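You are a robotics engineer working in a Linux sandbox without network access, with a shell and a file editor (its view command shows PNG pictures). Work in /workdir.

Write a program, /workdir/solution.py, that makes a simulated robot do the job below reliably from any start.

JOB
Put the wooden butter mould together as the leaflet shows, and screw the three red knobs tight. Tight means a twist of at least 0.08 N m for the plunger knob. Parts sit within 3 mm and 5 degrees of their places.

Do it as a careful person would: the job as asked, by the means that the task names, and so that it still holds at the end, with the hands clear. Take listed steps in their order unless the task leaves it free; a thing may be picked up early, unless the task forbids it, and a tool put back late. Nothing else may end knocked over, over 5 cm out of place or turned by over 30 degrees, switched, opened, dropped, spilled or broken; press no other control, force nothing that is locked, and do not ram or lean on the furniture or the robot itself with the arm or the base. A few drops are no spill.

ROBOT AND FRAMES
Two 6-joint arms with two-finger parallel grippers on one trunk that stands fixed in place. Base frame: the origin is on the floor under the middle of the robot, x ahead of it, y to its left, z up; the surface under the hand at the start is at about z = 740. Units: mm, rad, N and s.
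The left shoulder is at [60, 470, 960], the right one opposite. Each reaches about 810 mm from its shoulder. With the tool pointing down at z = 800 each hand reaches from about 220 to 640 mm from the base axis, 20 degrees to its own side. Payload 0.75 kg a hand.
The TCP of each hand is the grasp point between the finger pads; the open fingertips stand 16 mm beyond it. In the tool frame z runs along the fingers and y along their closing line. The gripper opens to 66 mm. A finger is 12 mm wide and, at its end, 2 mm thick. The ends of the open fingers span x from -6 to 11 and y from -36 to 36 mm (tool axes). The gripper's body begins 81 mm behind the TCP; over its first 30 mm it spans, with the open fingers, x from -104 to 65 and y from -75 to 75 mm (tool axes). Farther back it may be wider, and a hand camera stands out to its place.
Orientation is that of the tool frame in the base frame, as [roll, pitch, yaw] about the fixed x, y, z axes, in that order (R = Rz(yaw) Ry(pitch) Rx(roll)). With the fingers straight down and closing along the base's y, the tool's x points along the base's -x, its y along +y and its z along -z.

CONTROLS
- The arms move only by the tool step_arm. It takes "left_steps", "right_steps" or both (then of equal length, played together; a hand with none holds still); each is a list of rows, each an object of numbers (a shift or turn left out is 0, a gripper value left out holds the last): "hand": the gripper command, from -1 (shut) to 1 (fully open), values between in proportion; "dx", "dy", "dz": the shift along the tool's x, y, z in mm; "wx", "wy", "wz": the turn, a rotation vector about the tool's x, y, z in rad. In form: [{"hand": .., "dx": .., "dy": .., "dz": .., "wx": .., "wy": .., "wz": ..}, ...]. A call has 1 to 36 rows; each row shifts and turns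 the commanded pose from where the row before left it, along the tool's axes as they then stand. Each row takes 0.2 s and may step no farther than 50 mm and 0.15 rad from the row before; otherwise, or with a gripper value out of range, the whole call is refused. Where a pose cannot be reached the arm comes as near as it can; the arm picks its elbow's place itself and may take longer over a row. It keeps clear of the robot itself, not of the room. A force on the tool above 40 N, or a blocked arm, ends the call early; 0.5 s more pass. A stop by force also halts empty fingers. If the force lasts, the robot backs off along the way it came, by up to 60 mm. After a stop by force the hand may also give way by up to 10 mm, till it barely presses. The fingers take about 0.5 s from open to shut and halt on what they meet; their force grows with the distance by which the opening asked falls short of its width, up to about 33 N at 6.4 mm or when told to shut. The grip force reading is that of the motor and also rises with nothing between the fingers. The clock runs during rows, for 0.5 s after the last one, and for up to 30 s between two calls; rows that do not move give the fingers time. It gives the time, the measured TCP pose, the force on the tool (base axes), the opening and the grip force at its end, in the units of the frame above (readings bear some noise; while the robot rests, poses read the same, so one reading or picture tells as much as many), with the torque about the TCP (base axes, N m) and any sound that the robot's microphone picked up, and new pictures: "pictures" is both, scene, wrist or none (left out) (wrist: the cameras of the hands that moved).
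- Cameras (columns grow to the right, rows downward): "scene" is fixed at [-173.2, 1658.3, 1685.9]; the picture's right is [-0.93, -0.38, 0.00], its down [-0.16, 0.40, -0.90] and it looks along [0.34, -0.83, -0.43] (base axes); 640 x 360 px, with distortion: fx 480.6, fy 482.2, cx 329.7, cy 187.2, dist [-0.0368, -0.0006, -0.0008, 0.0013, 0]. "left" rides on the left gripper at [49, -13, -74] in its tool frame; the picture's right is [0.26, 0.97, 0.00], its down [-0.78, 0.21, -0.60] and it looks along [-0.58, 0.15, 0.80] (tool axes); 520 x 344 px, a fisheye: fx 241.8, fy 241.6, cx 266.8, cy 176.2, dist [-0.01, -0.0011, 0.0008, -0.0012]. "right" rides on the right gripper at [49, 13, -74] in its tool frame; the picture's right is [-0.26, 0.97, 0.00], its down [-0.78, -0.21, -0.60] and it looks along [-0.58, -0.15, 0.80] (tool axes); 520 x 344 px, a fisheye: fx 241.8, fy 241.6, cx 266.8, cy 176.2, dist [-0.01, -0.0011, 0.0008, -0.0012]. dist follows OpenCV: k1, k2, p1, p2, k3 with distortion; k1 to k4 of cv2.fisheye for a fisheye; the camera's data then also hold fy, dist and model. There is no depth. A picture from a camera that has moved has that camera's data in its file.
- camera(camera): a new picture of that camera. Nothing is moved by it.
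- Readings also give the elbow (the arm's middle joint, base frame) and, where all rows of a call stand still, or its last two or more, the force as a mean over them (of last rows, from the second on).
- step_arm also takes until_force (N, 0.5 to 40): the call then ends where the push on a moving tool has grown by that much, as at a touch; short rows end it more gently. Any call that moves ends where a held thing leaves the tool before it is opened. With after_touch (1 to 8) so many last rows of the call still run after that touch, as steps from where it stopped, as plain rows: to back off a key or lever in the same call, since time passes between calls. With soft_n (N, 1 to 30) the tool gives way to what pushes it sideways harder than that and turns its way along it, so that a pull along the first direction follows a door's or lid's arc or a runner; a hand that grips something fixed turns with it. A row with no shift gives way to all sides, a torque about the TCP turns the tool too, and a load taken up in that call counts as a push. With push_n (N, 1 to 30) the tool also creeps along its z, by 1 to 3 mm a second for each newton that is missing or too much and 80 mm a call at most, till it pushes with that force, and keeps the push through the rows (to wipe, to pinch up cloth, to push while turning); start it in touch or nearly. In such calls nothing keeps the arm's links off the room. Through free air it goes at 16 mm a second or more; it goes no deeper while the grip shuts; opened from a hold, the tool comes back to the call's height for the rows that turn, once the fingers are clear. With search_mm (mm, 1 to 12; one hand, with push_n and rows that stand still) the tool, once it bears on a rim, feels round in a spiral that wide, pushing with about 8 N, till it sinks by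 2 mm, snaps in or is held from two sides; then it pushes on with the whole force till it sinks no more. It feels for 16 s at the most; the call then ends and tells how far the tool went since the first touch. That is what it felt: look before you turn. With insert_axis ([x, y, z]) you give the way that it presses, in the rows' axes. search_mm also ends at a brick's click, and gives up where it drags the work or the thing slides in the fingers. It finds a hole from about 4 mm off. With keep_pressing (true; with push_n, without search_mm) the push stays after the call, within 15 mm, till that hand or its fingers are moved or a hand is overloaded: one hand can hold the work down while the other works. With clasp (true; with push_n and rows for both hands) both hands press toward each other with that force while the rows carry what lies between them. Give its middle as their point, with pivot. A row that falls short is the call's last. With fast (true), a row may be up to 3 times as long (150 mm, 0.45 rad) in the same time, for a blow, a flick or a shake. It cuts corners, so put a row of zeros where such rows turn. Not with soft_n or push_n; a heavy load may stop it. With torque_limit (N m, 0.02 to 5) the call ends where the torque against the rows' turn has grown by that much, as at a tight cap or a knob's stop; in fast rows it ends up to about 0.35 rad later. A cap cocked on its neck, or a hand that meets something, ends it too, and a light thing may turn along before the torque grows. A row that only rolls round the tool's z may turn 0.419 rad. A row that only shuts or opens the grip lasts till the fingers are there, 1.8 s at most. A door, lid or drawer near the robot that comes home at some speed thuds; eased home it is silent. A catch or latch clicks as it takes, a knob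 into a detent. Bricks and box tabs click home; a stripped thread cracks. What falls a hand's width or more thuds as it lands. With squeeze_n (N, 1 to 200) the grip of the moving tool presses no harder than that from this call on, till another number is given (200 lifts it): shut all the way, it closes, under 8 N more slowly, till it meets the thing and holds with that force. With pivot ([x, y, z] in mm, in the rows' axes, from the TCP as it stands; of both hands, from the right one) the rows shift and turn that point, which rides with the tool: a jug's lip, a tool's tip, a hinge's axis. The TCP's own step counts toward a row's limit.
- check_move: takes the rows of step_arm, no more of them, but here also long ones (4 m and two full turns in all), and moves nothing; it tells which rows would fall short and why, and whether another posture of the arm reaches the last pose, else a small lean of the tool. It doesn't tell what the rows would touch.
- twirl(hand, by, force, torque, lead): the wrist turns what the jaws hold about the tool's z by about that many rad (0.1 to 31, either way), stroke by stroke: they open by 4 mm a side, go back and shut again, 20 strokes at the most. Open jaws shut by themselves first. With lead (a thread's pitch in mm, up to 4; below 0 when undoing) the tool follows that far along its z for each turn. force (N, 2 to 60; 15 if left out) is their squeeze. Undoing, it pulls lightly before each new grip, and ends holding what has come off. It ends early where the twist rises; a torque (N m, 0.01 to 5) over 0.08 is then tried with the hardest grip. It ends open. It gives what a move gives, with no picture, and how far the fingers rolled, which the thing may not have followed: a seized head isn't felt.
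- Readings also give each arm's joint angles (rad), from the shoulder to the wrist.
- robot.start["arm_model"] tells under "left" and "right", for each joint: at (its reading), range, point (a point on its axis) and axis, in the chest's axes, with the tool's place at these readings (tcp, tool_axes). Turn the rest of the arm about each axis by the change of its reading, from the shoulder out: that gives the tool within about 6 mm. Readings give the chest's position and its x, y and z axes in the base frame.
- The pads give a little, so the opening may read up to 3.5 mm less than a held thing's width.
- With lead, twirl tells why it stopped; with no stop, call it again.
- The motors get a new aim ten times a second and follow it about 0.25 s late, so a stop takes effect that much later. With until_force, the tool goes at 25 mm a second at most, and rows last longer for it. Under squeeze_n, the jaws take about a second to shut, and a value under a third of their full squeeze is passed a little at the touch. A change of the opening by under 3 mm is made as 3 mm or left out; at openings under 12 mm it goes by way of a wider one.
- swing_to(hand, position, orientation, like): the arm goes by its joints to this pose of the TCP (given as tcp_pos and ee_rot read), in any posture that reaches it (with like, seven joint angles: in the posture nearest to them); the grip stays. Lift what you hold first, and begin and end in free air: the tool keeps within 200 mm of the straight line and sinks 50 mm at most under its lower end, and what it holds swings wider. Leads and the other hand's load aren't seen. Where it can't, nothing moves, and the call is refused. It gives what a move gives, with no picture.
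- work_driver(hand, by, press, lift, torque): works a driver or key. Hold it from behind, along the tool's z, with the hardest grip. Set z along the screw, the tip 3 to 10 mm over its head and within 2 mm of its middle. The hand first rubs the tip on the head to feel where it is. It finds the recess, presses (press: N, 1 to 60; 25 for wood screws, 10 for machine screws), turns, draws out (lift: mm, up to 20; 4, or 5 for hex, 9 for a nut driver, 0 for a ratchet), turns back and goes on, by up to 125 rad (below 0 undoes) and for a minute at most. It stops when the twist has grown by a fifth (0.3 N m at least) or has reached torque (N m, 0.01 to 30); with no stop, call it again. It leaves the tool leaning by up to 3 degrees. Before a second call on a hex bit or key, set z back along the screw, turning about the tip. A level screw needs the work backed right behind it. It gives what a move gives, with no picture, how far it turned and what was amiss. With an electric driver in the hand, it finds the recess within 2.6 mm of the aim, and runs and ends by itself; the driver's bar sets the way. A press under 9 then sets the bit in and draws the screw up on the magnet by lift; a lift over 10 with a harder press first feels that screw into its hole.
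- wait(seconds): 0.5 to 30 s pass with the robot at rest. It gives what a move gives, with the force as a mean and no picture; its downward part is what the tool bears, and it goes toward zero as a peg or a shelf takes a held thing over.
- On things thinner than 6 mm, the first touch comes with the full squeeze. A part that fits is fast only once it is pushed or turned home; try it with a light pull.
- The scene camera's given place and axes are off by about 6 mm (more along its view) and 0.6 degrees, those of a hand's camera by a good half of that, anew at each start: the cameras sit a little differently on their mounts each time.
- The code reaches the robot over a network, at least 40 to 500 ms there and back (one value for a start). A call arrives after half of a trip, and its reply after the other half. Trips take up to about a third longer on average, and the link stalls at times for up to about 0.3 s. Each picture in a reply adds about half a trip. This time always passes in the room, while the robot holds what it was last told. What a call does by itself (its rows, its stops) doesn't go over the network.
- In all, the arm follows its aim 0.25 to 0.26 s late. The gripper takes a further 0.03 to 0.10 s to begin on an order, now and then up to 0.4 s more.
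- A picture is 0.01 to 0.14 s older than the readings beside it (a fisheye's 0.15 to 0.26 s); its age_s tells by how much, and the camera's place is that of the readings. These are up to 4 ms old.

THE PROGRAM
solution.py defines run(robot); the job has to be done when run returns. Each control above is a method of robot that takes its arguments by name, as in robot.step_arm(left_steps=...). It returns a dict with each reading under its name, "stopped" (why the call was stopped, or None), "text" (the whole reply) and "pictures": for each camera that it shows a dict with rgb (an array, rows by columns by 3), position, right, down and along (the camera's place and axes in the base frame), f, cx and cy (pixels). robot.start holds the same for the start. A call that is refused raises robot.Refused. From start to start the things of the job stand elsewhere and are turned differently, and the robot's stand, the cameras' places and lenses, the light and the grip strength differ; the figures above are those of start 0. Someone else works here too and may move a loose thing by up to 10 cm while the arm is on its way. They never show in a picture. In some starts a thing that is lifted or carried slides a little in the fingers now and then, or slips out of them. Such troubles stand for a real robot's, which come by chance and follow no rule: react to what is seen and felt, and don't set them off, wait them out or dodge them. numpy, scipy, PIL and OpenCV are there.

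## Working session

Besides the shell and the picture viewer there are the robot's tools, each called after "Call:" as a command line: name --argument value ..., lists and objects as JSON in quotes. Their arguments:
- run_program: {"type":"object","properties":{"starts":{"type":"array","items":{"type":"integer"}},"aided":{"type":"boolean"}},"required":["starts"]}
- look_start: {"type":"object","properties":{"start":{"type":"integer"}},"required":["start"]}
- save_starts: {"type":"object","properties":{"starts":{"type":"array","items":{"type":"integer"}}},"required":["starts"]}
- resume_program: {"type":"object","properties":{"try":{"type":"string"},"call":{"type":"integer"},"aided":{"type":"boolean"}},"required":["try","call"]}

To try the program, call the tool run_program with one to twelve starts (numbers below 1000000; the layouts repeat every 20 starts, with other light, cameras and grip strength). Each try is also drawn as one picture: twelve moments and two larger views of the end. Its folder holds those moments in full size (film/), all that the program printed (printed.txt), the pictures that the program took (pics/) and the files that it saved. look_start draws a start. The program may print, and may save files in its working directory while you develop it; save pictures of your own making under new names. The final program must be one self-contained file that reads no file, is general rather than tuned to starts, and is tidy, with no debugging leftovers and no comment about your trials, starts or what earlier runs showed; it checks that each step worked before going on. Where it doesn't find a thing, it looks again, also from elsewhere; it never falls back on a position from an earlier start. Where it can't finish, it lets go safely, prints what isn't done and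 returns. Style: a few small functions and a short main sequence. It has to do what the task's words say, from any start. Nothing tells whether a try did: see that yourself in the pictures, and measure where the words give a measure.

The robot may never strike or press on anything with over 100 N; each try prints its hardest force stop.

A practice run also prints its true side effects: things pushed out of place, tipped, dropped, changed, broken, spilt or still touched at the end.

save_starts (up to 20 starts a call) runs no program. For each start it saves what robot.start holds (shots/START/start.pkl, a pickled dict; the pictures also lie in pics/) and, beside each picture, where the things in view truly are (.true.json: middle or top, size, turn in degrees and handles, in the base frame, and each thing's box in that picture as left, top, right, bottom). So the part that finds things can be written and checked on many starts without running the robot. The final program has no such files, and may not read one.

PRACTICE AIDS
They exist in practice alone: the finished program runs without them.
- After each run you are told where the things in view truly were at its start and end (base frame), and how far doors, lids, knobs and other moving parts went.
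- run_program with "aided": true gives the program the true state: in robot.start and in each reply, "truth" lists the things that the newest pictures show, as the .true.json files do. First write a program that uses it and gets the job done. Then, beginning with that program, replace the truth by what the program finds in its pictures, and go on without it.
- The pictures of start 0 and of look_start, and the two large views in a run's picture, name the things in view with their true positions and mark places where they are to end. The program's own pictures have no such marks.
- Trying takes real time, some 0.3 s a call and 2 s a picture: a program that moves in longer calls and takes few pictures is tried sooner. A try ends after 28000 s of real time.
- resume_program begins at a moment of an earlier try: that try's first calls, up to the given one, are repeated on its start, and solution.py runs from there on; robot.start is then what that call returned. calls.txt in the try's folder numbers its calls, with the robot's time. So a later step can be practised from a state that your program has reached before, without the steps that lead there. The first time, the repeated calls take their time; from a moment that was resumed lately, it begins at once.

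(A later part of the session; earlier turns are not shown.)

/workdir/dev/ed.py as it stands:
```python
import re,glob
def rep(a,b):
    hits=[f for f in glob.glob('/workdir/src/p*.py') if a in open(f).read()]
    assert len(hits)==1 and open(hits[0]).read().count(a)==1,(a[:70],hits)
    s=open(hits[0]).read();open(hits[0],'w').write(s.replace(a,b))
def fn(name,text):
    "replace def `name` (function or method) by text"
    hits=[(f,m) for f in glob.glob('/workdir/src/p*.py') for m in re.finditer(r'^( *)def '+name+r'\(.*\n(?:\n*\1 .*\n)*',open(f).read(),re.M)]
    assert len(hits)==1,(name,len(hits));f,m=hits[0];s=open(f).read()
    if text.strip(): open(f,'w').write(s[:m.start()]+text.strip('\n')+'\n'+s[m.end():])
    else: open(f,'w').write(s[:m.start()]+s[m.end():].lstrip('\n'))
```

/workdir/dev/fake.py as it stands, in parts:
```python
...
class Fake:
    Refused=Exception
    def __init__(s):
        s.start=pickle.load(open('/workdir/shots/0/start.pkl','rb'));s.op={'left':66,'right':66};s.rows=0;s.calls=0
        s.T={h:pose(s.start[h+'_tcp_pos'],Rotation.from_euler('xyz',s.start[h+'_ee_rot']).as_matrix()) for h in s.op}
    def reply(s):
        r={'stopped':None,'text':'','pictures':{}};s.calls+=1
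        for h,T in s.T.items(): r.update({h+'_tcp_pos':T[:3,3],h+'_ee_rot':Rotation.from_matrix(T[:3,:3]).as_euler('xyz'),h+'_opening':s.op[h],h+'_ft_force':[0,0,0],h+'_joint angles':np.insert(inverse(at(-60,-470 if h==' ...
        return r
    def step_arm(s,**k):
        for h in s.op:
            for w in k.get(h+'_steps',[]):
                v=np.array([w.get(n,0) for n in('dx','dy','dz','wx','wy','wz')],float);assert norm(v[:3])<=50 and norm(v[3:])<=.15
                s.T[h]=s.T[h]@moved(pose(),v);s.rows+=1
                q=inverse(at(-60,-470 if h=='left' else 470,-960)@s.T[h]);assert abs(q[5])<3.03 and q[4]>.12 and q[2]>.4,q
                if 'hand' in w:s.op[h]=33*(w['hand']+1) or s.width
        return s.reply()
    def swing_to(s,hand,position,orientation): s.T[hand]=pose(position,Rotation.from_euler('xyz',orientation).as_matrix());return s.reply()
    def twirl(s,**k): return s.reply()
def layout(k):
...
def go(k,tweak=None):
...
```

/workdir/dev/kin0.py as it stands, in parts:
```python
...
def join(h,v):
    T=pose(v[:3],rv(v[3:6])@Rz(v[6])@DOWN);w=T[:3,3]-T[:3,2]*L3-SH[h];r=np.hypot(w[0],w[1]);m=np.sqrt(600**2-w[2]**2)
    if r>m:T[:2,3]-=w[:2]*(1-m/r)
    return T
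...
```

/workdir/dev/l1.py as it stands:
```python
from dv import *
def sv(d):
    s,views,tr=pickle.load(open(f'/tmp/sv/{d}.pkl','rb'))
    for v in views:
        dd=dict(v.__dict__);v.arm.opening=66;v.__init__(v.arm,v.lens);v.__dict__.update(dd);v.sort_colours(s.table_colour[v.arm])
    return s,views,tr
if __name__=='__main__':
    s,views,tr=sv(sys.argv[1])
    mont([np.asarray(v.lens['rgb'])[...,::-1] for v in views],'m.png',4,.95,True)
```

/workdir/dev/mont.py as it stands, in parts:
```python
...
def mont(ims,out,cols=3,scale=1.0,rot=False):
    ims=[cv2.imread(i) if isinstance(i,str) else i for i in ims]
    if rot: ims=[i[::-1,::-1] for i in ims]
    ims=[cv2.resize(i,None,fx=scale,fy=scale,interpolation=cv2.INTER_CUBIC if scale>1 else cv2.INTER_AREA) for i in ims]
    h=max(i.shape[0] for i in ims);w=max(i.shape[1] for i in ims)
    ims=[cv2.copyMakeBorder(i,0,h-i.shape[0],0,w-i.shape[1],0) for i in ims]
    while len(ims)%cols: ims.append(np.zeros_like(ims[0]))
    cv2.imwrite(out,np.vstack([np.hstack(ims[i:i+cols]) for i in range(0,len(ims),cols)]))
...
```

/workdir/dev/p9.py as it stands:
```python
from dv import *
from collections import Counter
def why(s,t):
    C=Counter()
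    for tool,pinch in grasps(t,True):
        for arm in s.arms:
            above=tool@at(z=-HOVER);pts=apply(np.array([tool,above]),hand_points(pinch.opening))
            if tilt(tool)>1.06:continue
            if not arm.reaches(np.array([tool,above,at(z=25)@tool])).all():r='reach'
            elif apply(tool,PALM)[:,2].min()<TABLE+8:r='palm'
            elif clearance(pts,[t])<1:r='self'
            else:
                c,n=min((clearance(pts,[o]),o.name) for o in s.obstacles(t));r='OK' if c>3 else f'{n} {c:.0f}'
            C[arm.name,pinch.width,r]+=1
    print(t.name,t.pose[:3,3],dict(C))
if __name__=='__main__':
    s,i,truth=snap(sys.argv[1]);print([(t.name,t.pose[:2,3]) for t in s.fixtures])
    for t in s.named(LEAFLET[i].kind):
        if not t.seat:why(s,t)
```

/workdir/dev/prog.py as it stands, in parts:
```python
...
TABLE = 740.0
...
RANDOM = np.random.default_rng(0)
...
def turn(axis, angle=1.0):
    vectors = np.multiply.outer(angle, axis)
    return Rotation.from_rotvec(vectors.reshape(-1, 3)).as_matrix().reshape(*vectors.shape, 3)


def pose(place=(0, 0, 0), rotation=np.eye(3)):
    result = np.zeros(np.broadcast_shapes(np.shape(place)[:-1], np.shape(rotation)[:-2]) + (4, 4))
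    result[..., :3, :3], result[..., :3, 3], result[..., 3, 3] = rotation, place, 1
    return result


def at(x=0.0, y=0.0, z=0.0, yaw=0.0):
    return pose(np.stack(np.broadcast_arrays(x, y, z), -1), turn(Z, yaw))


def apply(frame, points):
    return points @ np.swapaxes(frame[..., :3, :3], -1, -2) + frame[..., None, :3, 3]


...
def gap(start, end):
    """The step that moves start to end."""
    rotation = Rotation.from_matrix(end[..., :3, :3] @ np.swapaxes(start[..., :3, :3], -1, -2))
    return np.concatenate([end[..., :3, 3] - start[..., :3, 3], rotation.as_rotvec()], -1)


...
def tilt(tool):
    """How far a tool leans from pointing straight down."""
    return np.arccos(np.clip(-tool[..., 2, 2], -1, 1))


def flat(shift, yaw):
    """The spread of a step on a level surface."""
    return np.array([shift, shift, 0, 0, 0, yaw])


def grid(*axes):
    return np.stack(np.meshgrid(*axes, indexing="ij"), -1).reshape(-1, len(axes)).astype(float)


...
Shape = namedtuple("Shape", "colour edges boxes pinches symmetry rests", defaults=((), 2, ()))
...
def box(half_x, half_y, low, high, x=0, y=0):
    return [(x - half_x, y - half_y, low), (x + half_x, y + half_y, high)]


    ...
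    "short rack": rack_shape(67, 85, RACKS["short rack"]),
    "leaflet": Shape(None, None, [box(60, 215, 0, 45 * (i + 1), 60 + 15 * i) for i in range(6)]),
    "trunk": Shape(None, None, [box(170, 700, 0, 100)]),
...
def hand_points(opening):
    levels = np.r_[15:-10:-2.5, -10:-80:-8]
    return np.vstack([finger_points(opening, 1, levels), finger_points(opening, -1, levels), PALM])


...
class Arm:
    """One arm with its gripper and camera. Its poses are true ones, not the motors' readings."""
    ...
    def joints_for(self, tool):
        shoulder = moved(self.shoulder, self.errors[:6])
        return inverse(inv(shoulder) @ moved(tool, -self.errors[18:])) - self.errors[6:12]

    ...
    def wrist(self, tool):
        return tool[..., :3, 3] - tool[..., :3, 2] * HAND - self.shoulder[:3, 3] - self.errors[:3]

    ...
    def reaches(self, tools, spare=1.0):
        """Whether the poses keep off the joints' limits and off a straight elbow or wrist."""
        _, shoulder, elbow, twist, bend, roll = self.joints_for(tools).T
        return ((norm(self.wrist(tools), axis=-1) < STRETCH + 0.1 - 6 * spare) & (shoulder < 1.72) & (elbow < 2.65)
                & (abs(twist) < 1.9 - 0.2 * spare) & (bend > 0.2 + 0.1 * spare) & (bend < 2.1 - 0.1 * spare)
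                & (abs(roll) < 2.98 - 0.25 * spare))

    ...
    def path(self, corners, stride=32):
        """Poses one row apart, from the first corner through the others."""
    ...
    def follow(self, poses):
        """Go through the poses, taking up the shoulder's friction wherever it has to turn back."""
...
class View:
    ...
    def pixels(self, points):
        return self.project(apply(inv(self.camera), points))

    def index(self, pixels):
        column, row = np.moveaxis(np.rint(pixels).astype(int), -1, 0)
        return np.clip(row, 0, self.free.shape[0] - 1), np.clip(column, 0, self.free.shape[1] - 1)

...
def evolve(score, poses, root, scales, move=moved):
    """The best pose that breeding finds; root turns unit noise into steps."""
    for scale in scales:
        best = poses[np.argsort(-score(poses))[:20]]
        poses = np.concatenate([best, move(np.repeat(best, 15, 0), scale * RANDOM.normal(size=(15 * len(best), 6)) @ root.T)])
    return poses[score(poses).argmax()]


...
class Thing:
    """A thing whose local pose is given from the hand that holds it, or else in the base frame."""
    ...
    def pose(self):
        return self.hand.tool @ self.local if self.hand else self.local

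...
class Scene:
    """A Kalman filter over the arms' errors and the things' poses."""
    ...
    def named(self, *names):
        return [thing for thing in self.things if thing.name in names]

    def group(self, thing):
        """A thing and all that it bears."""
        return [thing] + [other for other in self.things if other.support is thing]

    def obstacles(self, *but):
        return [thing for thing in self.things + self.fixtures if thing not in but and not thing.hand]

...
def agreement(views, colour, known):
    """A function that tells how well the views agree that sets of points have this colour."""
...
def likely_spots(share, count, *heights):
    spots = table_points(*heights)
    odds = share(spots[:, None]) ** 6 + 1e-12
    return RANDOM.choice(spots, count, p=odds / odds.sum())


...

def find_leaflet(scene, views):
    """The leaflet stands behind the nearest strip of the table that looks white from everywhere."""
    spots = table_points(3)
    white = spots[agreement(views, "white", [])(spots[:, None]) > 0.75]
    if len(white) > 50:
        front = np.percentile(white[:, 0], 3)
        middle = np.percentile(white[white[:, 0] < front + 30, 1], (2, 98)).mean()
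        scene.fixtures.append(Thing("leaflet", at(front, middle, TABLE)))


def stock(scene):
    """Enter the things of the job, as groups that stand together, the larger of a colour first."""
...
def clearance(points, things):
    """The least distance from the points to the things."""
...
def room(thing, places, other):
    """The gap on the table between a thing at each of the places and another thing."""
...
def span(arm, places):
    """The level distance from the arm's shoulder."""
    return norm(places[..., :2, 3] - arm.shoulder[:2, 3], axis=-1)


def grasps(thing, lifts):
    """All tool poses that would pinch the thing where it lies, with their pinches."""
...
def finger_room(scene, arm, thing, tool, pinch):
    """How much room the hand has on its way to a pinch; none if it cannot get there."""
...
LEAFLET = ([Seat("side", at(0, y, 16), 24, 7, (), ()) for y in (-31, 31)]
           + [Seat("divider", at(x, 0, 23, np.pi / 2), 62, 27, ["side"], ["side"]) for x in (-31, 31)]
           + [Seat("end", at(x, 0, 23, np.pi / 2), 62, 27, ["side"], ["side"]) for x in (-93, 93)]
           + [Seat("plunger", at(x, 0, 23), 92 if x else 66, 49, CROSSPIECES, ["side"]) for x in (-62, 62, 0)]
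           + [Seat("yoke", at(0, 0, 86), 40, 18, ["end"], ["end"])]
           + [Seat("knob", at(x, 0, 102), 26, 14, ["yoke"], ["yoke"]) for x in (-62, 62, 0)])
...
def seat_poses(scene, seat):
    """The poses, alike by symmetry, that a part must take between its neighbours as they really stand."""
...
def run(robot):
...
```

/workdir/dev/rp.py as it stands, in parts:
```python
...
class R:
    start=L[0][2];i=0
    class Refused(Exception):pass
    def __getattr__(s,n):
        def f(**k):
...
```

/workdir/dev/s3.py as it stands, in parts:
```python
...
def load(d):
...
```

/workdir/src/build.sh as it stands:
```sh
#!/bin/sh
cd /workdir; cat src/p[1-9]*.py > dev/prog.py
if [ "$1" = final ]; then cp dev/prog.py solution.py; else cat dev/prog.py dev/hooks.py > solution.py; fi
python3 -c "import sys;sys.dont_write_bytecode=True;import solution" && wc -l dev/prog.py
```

View /workdir/dev/m.png

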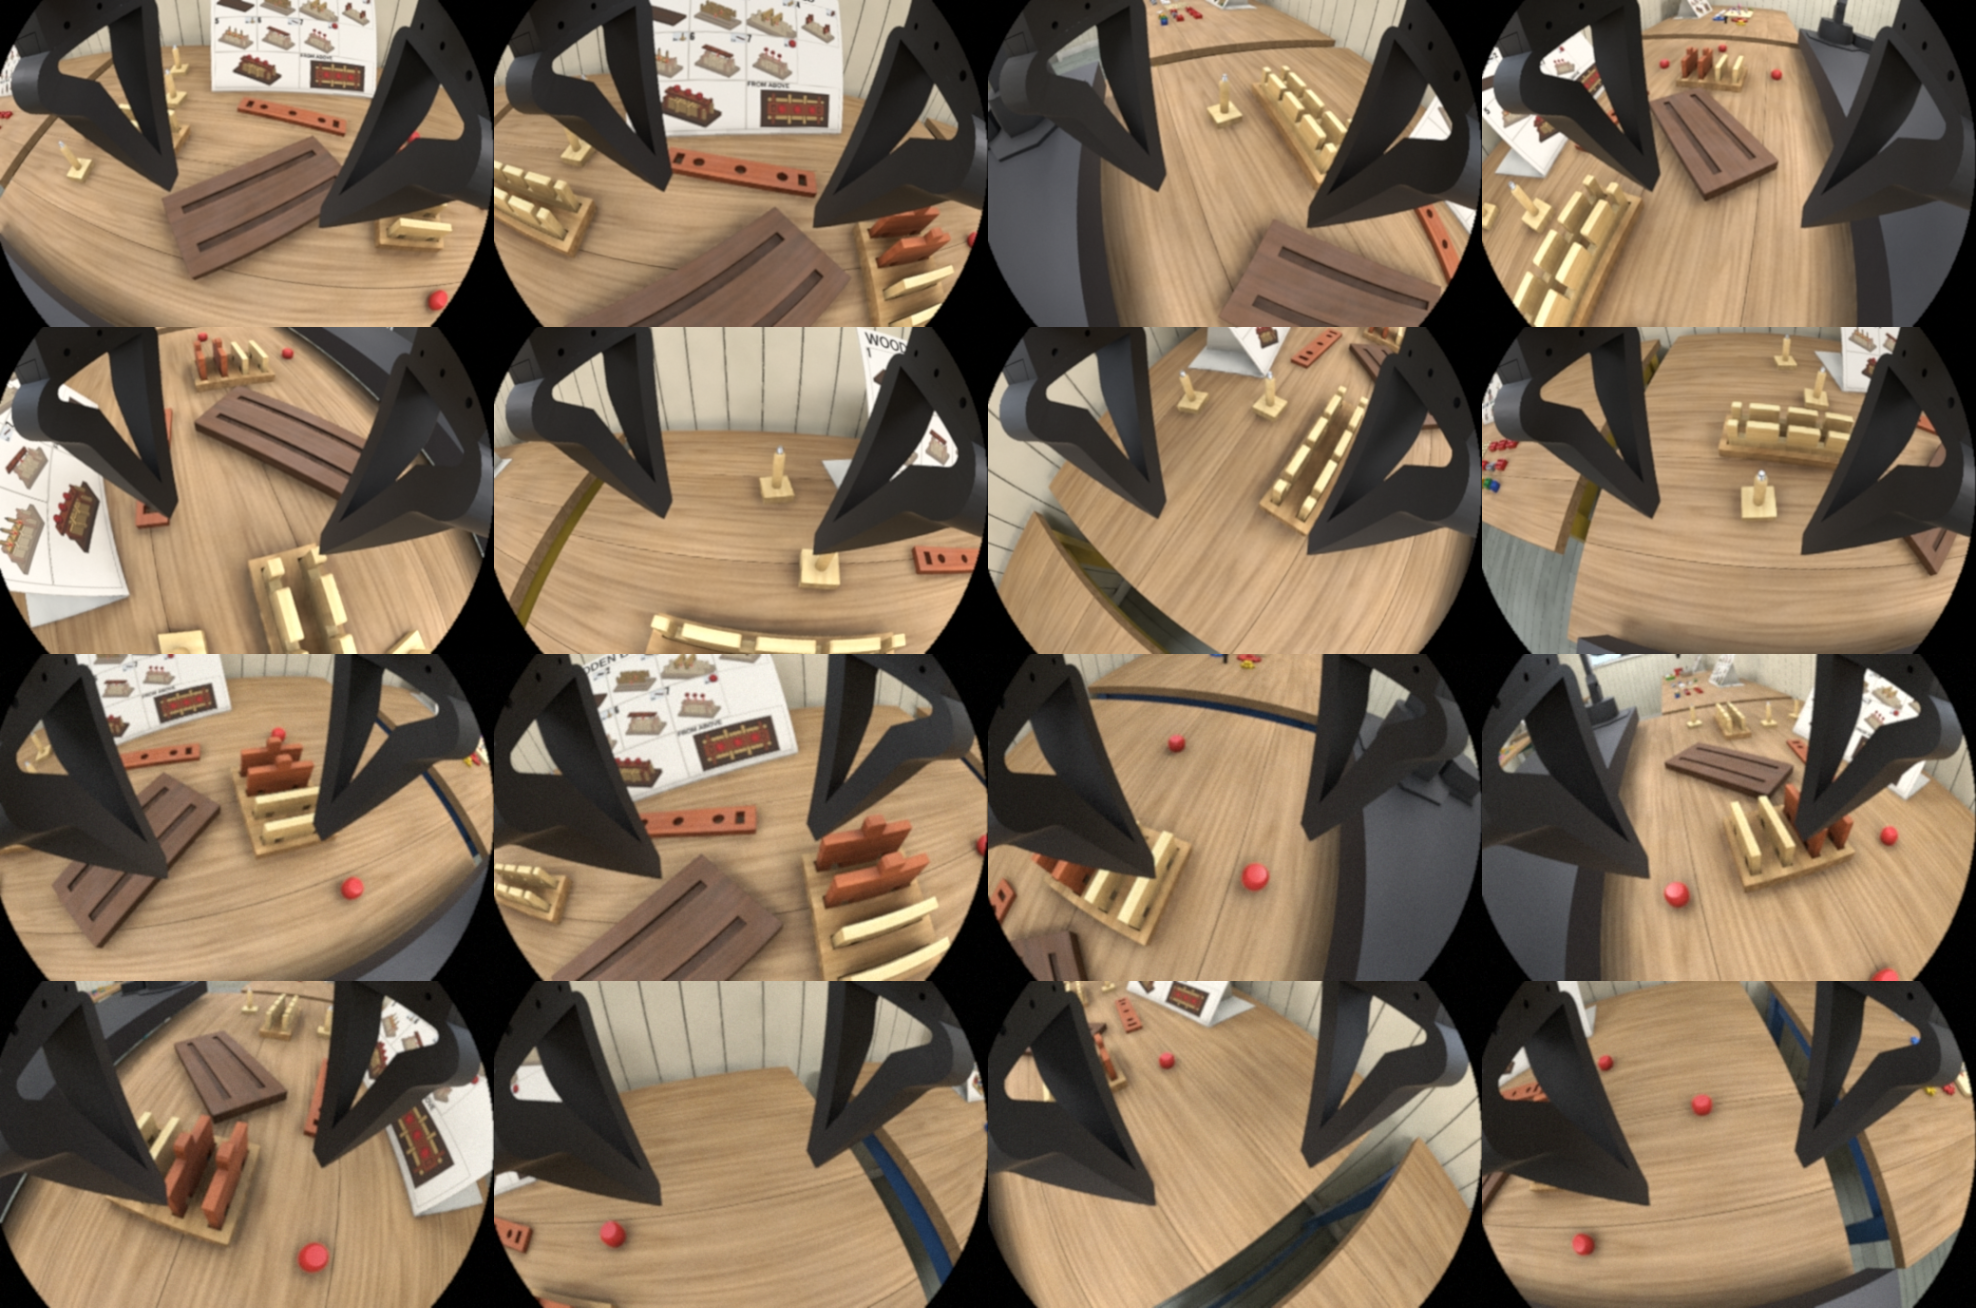

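```bash
cd /workdir/dev; cat > l2.py <<'E'
from l1 import *
import warnings;warnings.simplefilter('ignore')
out=[]
for f in sorted(glob.glob('/tmp/sv/*.pkl')):
    d=os.path.basename(f)[:-4];s,views,tr=sv(d)
    xs=np.arange(950,560,-2);ys=np.arange(500,-450,-2)
    P=grid(xs,ys,[TABLE+1]);S=[]
    for v in views:
        w=v.index(v.pixels(P));c=np.asarray(v.lens['rgb'])[w].astype(float);c[~v.free[w]]=np.nan;S.append(c)
    im=np.nan_to_num(np.nanmedian(S,0)).reshape(len(xs),len(ys),3)[...,::-1].astype(np.uint8).copy()
    L=s.fixtures[-1]
    a=apply(L.pose,np.array([[0,-L.extent[1],0],[0,L.extent[1],0]]))
    q=[(int((500-y)/2),int((950-x)/2)) for x,y,_ in a];cv2.line(im,*q,(255,0,0),1);cv2.putText(im,d,(5,190),0,.5,(0,0,0),1)
    out.append(im)
mont(out,'m.png',3,1.3)
E
python3 l2.py
```

```text
(no output)
```

View /workdir/dev/m.png

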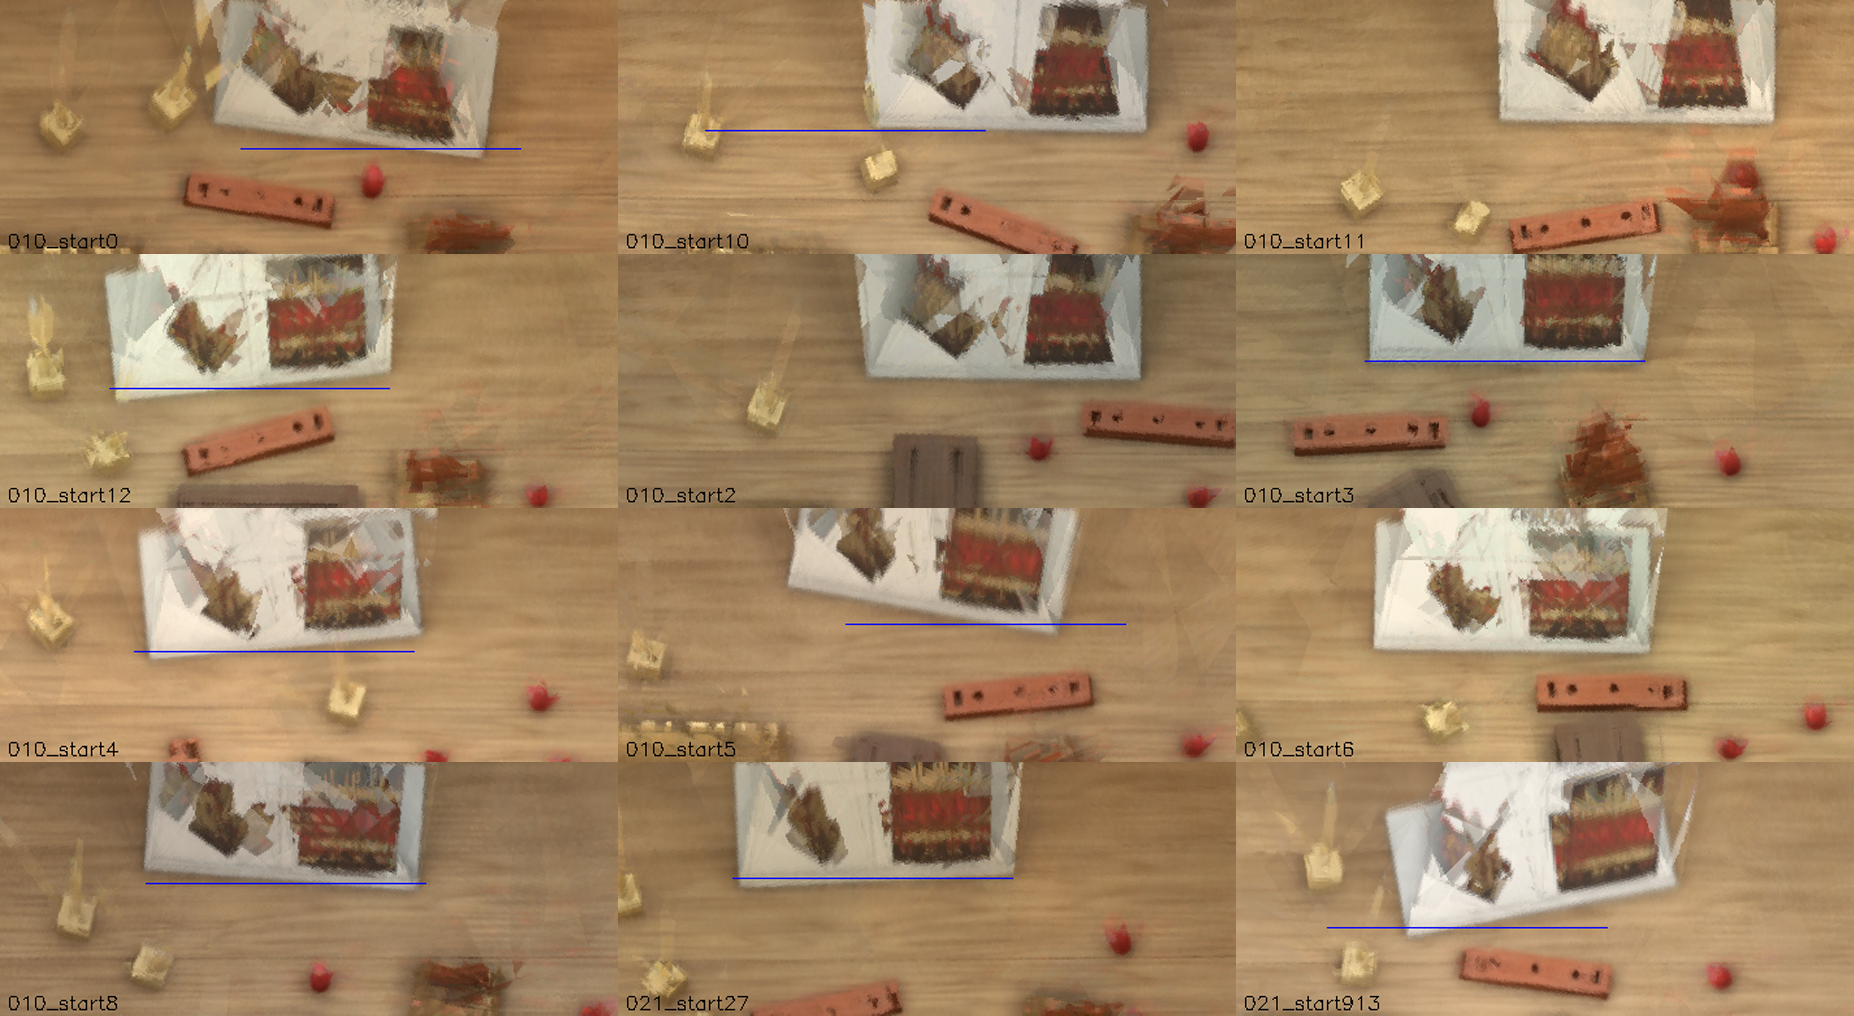

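```bash
cd /workdir/src; PYTHONPATH=../dev python3 - <<'E'
from ed import *
fn('find_leaflet','''def find_leaflet(scene, views):
    """The leaflet stands where its white sheet shows, with bare table just outside its foot."""
    share = agreement(views, "white", [])
    sheet = grid([0], np.linspace(-204, 204, 9), (6, 12, 18, 60, 120, 200)) @ turn(Y, -0.35)
    outside = np.vstack([grid([-8], np.linspace(-200, 200, 9), [0]), grid((0, 15), (-222, 222), [0])])
    x, y, _ = likely_spots(share, 1500, 3).T
    poses = at(x, y, TABLE, np.arctan2(y, x) + RANDOM.uniform(-0.6, 0.6, len(x)))
    place = evolve(lambda poses: share(apply(poses, sheet)) - 0.5 * share(apply(poses, outside)),
                   poses, np.diag(flat(1, 0.005)), np.geomspace(30, 2, 8))
    scene.fixtures.append(Thing("leaflet", place))
''')
rep('''Shape(None, None, [box(60, 215, 0, 45 * (i + 1), 60 + 15 * i) for i in range(6)])''','''Shape(None, None, [box(100 - 8 * i, 212, 0, 24 * (i + 1), 100) for i in range(12)])''')
E
./build.sh; cd ../dev; sed -i 's/    L=s.fixtures\[-1\]/    find_leaflet(s,views);L=s.fixtures[-1];print(d,gap(pose(),L.pose));s.fixtures[1:]=[L];pickle.dump(L.pose,open(f"leaf{int(d[9:])%20}.pkl","wb"))/' l2.py; python3 l2.py
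```

```text
1549 dev/prog.py
010_start0 [734.4  -34.71 740.     0.     0.    -0.14]
010_start10 [749.22 -96.04 740.     0.     0.    -0.03]
010_start11 [ 758.54 -116.58  740.      0.      0.     -0.02]
010_start12 [749.46 116.05 740.     0.     0.     0.07]
010_start2 [753.85 -91.54 740.     0.     0.    -0.03]
010_start3 [783.25  86.73 740.     0.     0.    -0.01]
010_start4 [736.03  62.23 740.     0.     0.     0.09]
010_start5 [793.04  32.12 740.     0.     0.    -0.19]
010_start6 [727.    82.99 740.     0.     0.    -0.03]
010_start8 [768.3   68.6  740.     0.     0.    -0.08]
021_start27 [769.38 107.09 740.     0.     0.     0.03]
021_start913 [717.36  35.98 740.     0.     0.     0.16]
```

View /workdir/dev/m.png

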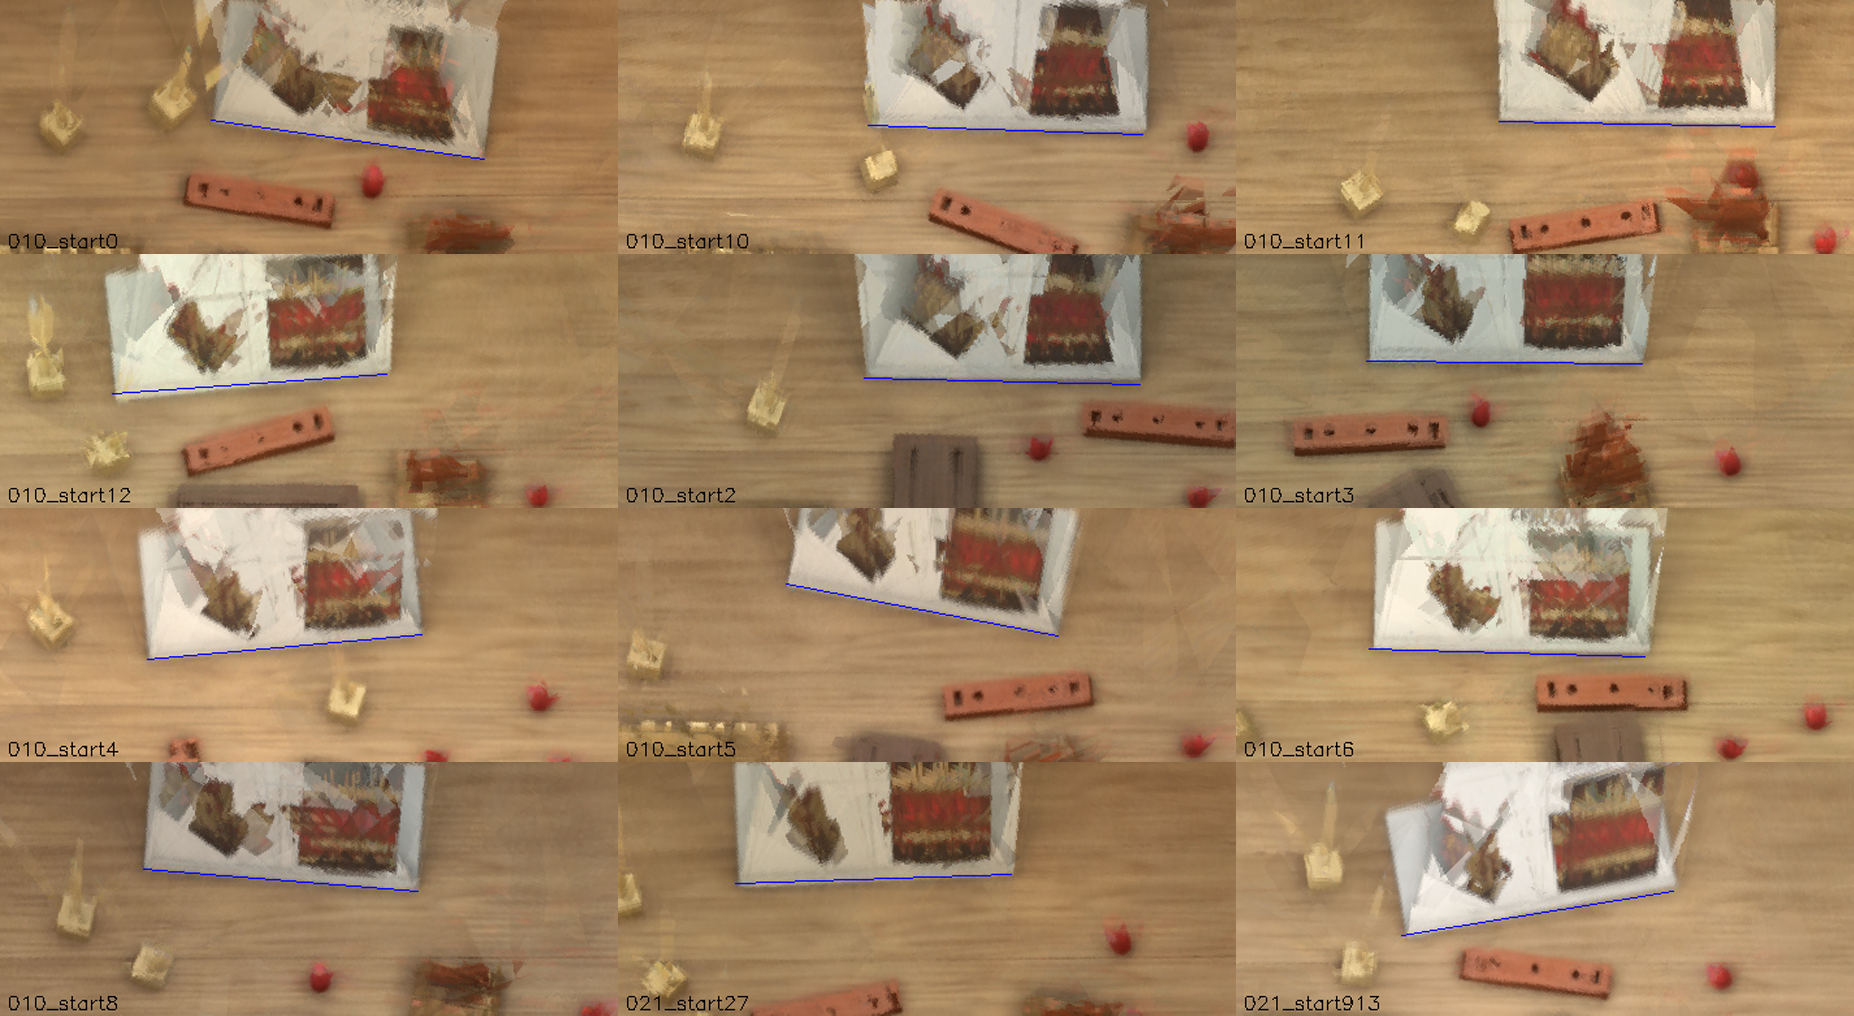

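```bash
cd /workdir/src; PYTHONPATH=../dev python3 - <<'E'
from ed import *
rep('''scene.fixtures.append(Thing("leaflet", place))''','''scene.fixtures.append(Thing("leaflet", place @ at(100)))''')
rep('''24 * (i + 1), 100) for i''','''24 * (i + 1)) for i''')
E
./build.sh; cd ../dev; python3 - <<'E'
s=open('fake.py').read()
s=s.replace("assert norm(v[:3])<=50 and norm(v[3:])<=.15","assert norm(v[:3])<=50 and (norm(v[3:])<=.15 or len(w)==1)")
s=s[:s.index('def go(')]+'''def go(k,tweak=None,seed=0):
    R=Fake();D=layout(k);out=[];rg=np.random.default_rng(seed);prog.RANDOM=rg
    if tweak:tweak(D)
    W=at(400)@at(*rg.normal(0,6,2),0,rg.normal(0,.015))@at(-400) if seed else pose()
    def mt(scene,views):
        stock(scene)
        for t in scene.things:t.local=D[t.name].pop() if D[t.name] else at(300,-400,740);t.lost=False
        b=scene.named('base')[0]
        L=Thing('leaflet',at(800,b.pose[1,3]+40,TABLE))
        if os.path.exists(f'/workdir/dev/leaf{k}.pkl'):L.local=pickle.load(open(f'/workdir/dev/leaf{k}.pkl','rb'))@at(100)
        else:
            while min(room(L,L.pose,t) for t in scene.things)<25:L.local=at(5)@L.local
        scene.fixtures.append(L)
        for t in scene.things+[L]:t.local=W@t.local
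        if seed:
            for a in scene.arms:a.errors[:12]=rg.normal(size=12)*a.SPREAD[:12]*.8
        go.scene=scene
    def tk(scene,m):
        R.width=m.pinch.width;out.append(f"{m.thing.name[:2]}{m.arm.name[0].upper()}{np.degrees(tilt(m.thing.pose@m.grip)):.0f}"+('' if m.goal[2,3]>741 else '~' if not m.pinch.lifts else '_'));_take(scene,m)
        if m.thing.name=='base':out[-1]+='(%d,%d,%d)'%(*m.goal[:2,3],np.degrees(gap(m.thing.pose,m.goal)[5]))
    def low(arm,tip,goal,*a,**k):arm.follow(np.array([goal@inv(tip)]));return 0
    def ident(scene,views,t):
        for p in scene.group(t.support or t):p.lost=False
        if not views:out.append('NOVIEW')
        return True
    def st(arm,knob):_stroke(arm,knob);return True
    prog.map_table=mt;prog.take=tk;prog.ease=low;prog.lead_for=lambda *a:np.zeros(6);Scene.measure=lambda *a:True;prog.View=lambda *a:None;Arm.picture=lambda s:None;prog.find_camera=lambda *a:True
    prog.look=lambda *a:None;prog.check_standing=prog.check_held=prog.tighten=lambda *a:True;prog.identify=ident;prog.takes_thread=prog.goes_home;prog.stroke=st
    prog.print=lambda *a:out.append('OK' if 'together' in a[0] else '!'+str(a[0])[:60])
    t0=time.time()
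    try:prog.run(R)
    except Exception as e:
        out.append('FAIL '+repr(e))
        if not isinstance(e,(Mishap,Unfinished)):import traceback;traceback.print_exc()
    print(k,seed,round(time.time()-t0),R.calls,R.rows,' '.join(out),flush=True)
_take=prog.take;_stroke=prog.stroke
if __name__=='__main__':
    for k in sys.argv[1:]:go(int(k)%100,seed=int(k)//100)
'''
s=s.replace("    Refused=Exception\n","    class Refused(Exception):pass\n")
open('fake.py','w').write(s)
E
python3 fake.py {0..9} > /tmp/a.txt 2>&1 & python3 fake.py {10..19} > /tmp/b.txt 2>&1; wait; cat /tmp/a.txt /tmp/b.txt | cut -c1-400 | head -80
```

```text
1549 dev/prog.py
0 0 16 297 1797 baL0~(309,-44,0) siL0 siL5 diR0 diR0 enR5 enR5 plL0 plL30_ plL10 plL55_ plL0 yoL20~ yoL0 knR0 knR0 knR40_ knR0 OK
1 0 11 220 1075 baL0~(332,-20,27) siL0 siL0 diR0_ diR0_ diR0_ diR0_ diR0_ diR0_ diR0_ diR0_ diR0_ diR0_ diR0_ diR0_ !Stopped, as a step failed too often. Not done: fit the next 
2 0 11 223 1067 baL0~(341,-28,0) siL0 siL5 diR0_ diR0_ diR0_ diR0_ diR0_ diR0_ diR0_ diR0_ diR0_ diR0_ diR0_ diR0_ !Stopped, as a step failed too often. Not done: fit the next 
3 0 16 312 1983 baL0~(309,-41,36) siL5 siL0 diR0 diR10 enR20 enR30_ enR5 plL20 plL0 plL35_ plL0 yoL10~ yoL0 knR0 knR5_ knR0 knL45_ knL0 OK
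4 0 9 214 1032 baL0~(344,-19,0) siL0 siL0 diR0_ diR0_ diR0_ diR0_ diR0_ diR0_ diR0_ diR0_ diR0_ diR0_ diR0_ diR0_ !Stopped, as a step failed too often. Not done: fit the next 
5 0 6 220 1069 baL0~(338,-36,22) siL0 siL25 diR0_ diR0_ diR0_ diR0_ diR0_ diR0_ diR0_ diR0_ diR0_ diR0_ diR0_ diR0_ !Stopped, as a step failed too often. Not done: fit the next 
6 0 11 265 1461 baR0~(332,-31,-4) siL10 siL0 diR0 diR0 enR0 enR0 plL0 plL10 plL15 knR0_ yoR25~ yoR0 knR0 knR0 knR0 OK
7 0 8 176 1121 baL0~(288,-23,0) siL0 siL0 diR0 diR0 enR5 enR0 plL0 plL10 plL25 yoL0~ !Stopped, as no hand can take the yoke. Not done: fit the nex
8 0 17 283 1712 plL0_ knR0_ baL0~(286,-24,0) siL0 siL0 diR0 diR0 enR5 enR10 plL0 plL10 plL20 yoL15 knR0 knR5_ knR0 knL40_ knR0 OK
9 0 13 287 1614 plL0_ baL0~(317,-37,0) siL0 siL0 diR0 diR0 enR5 enR5 plL0 plL20 plL20 yoL25~ yoL25 knR0 knR0 knR30_ knR0 OK
10 0 15 331 1626 baR0~(313,-33,0) siL0 siL0 diR0 diR0 enR5 enR0 plL0 plL35_ plR0 plL45_ plR0 yoR25_ yoR0_ yoR0_ yoR0_ yoR0_ yoR0_ yoR0_ yoR0_ yoR0_ yoR0_ yoR0_ yoR0_ !Stopped, as a step failed too often. Not done: fit the next 
11 0 10 212 1010 baR0~(339,-37,0) siL0 siL20 diR0_ diR0_ diR0_ diR0_ diR0_ diR0_ diR0_ diR0_ diR0_ diR0_ diR0_ diR0_ !Stopped, as a step failed too often. Not done: fit the next 
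12 0 18 229 1331 plL0_ knR0_ baL0~(310,-35,0) siL0 siL0 diR0 diR0 enR5 enR10 plL0 plL15 plL35_ plL0 yoL15~ !Stopped, as no hand can take the yoke. Not done: fit the nex
13 0 13 288 1604 baL0~(332,-20,45) siL0 siL0 diR0 diR0 enR0 enR0 plL0 plL10 plL45_ plL0 yoL25~ yoL0 knR0 knR0 knR5_ knR0 OK
14 0 9 313 1522 baL0~(331,-11,0) siL0 siL0 diR0 diR0 enR0 enR0 plL0 plL5 plL30_ plL0 yoL0_ yoL0_ yoL0_ yoL0_ yoL0_ yoL0_ yoL0_ yoL0_ yoL0_ yoL0_ yoL0_ yoL0_ !Stopped, as a step failed too often. Not done: fit the next 
15 0 11 279 1731 plL0_ baL0~(283,-22,0) siL0 siL0 diR0 diR0 enR15 enR25 plL20 plL0 plL15 yoL30~ yoL0 knR0 knR0 knR0 OK
16 0 17 298 1718 knR0_ baL0~(300,-31,0) siL0 siL0 diR0 diR0 enR5 enR0 plL0 plL15 plL25 yoL25~ yoL20 knR0 knR5_ knR0 knR5_ knR0 OK
17 0 15 294 1785 baL0~(294,-25,0) siL0 siL0 diR0 diR0 enR0 enR5 plL15 plL0 plL15 yoL30~ yoL5~ yoL0 knR0 knR5_ knR0 knR20_ knR0 OK
18 0 19 317 1843 plL0_ knR0_ baL0~(331,-37,13) siL0 siL0 diR0 diR5 enR15 enR30_ enR0 plL0 plR15 plL0 yoL15~ yoL25 knR0 knR0 knR5_ knR0 OK
19 0 12 228 1099 knR0_ baL0~(334,-23,0) siL0 siL0 diR0_ diR0_ diR0_ diR0_ diR0_ diR0_ diR0_ diR0_ diR0_ diR0_ diR0_ diR0_ !Stopped, as a step failed too often. Not done: fit the next 
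```

```bash
cd /workdir/dev; cat > p8.py <<'E'
from fake import *
from p9 import why
from collections import Counter
k=int(sys.argv[1]);go(k%100,seed=k//100);s=go.scene
seat=LEAFLET[sum(bool(t.seat) for t in s.things)];goals=seat_poses(s,seat);print('base',gap(pose(),s.things[0].pose),'goal',goals[0][:3,3],[span(a,goals[0]) for a in s.arms])
for t in s.named(seat.kind):
    if t.seat:continue
    why(s,t);print(gap(pose(),t.pose),[span(a,t.pose) for a in s.arms]);C=Counter()
    for tool,pinch in grasps(t,True):
        for arm in s.arms:
            if finger_room(s,arm,t,tool,pinch)>3:
                for g in goals:
                    T=g@inv(t.pose)@tool
                    r='lean' if tilt(T)>(.05 if t.name=='knob' else .45) else 'reach' if not arm.reaches(T) else 'above' if not arm.reaches(at(z=seat.hover)@T,.5) else min((round(clearance(apply(T,hand_points(pinch.opening)),[o])),o.name) for o in s.obstacles(t))
                    C[arm.name,r]+=1
                    if tilt(T)<.01:print(arm.name,r,arm.joints_for(T),norm(arm.wrist(T)))
    print(C)
E
python3 p8.py 2 | cut -c1-600 & python3 p8.py 7 > /tmp/b.txt; wait; cut -c1-600 /tmp/b.txt
```

```text
2 0 7 223 1067 baL0~(341,-28,0) siL0 siL5 diR0_ diR0_ diR0_ diR0_ diR0_ diR0_ diR0_ diR0_ diR0_ diR0_ diR0_ diR0_ !Stopped, as a step failed too often. Not done: fit the next 
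base [341.   -28.   740.     0.     0.     3.12] goal [341.54   3.   763.  ] [np.float64(545.3056573356981), np.float64(550.4455547469524)]
divider [ 406. -280.  748.] {('left', 12, 'reach'): 50, ('right', 12, 'reach'): 3, ('right', 12, 'plunger -3'): 2, ('right', 12, 'plunger 1'): 1, ('right', 12, 'plunger 3'): 1, ('right', 12, 'OK'): 35, ('right', 12, 'palm'): 3, ('right', 12, 'plunger 2'): 1, ('right', 12, 'plunger -1'): 1, ('right', 12, 'plunger -2'): 3, ('left', 48.4, 'reach'): 50, ('right', 48.4, 'reach'): 9, ('right', 48.4, 'self'): 38, ('right', 48.4, 'palm'): 3}
[ 406.   -280.    748.     -0.     -0.     -1.82] [np.float64(825.9636795888788), np.float64(394.7353543831614)]
right (-1, 'side') [1.03 0.86 1.06 0.   1.21 2.62] 549.7006525837094
right (-2, 'side') [ 1.04  0.88  1.02  0.    1.23 -0.52] 554.8917507319823
right (-2, 'side') [ 1.04  0.88  1.02  0.    1.23 -0.52] 554.8917507319824
right (-1, 'side') [1.03 0.86 1.06 0.   1.21 2.62] 549.7006525837094
Counter({('right', 'lean'): 28, ('right', 'reach'): 11, ('right', (-1, 'side')): 10, ('right', (-3, 'side')): 8, ('right', (-2, 'side')): 8, ('right', (-4, 'side')): 4, ('right', (-5, 'side')): 1})
divider [ 290. -210.  740.] {('left', 12, 'reach'): 50, ('right', 12, 'reach'): 36, ('right', 12, 'OK'): 8, ('right', 12, 'side -2'): 3, ('right', 12, 'side -6'): 2, ('right', 12, 'base -10'): 1, ('left', 48.4, 'reach'): 50, ('right', 48.4, 'palm'): 11, ('right', 48.4, 'self'): 38, ('right', 48.4, 'reach'): 1}
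[ 290.   -210.    740.     -0.     -0.     -2.09] [np.float64(717.8439941937228), np.float64(347.1310991541955)]
right (-2, 'side') [ 1.04  0.88  1.02  0.    1.23 -0.52] 554.8917507319824
right (-1, 'side') [1.03 0.86 1.06 0.   1.21 2.62] 549.7006525837093
Counter({('right', (-1, 'side')): 5, ('right', (-2, 'side')): 4, ('right', 'reach'): 3, ('right', (-3, 'side')): 3, ('right', (-4, 'side')): 1})
7 0 8 176 1121 baL0~(288,-23,0) siL0 siL0 diR0 diR0 enR5 enR0 plL0 plL10 plL25 yoL0~ !Stopped, as no hand can take the yoke. Not done: fit the nex
base [288.   -23.   740.    -0.    -0.    -1.59] goal [ 286.38 -115.99  826.  ] [np.float64(628.1918080145357), np.float64(420.2058389735167)]
yoke [551.86 190.15 740.  ] {('left', 44, 'palm'): 6, ('right', 44, 'reach'): 50, ('left', 44, 'long rack 1'): 1, ('left', 44, 'OK'): 19, ('left', 44, 'reach'): 22, ('left', 44, 'long rack 2'): 1, ('left', 44, 'long rack -10'): 1}
[551.86 190.15 740.     0.     0.    -1.38] [np.float64(565.9003410697526), np.float64(823.2349856478388)]
left reach [-1.2   1.24  0.2   0.    1.7   0.38] 636.453329317373
left reach [-1.2   1.24  0.2   0.    1.7  -2.75] 630.9433412866595
left reach [-1.2   1.24  0.2   0.    1.7  -2.75] 630.9433412866595
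left reach [-1.2   1.24  0.2   0.    1.7   0.38] 636.4533293173729
Counter({('left', 'reach'): 22, ('left', 'lean'): 10, ('left', (2, 'end')): 6})
```

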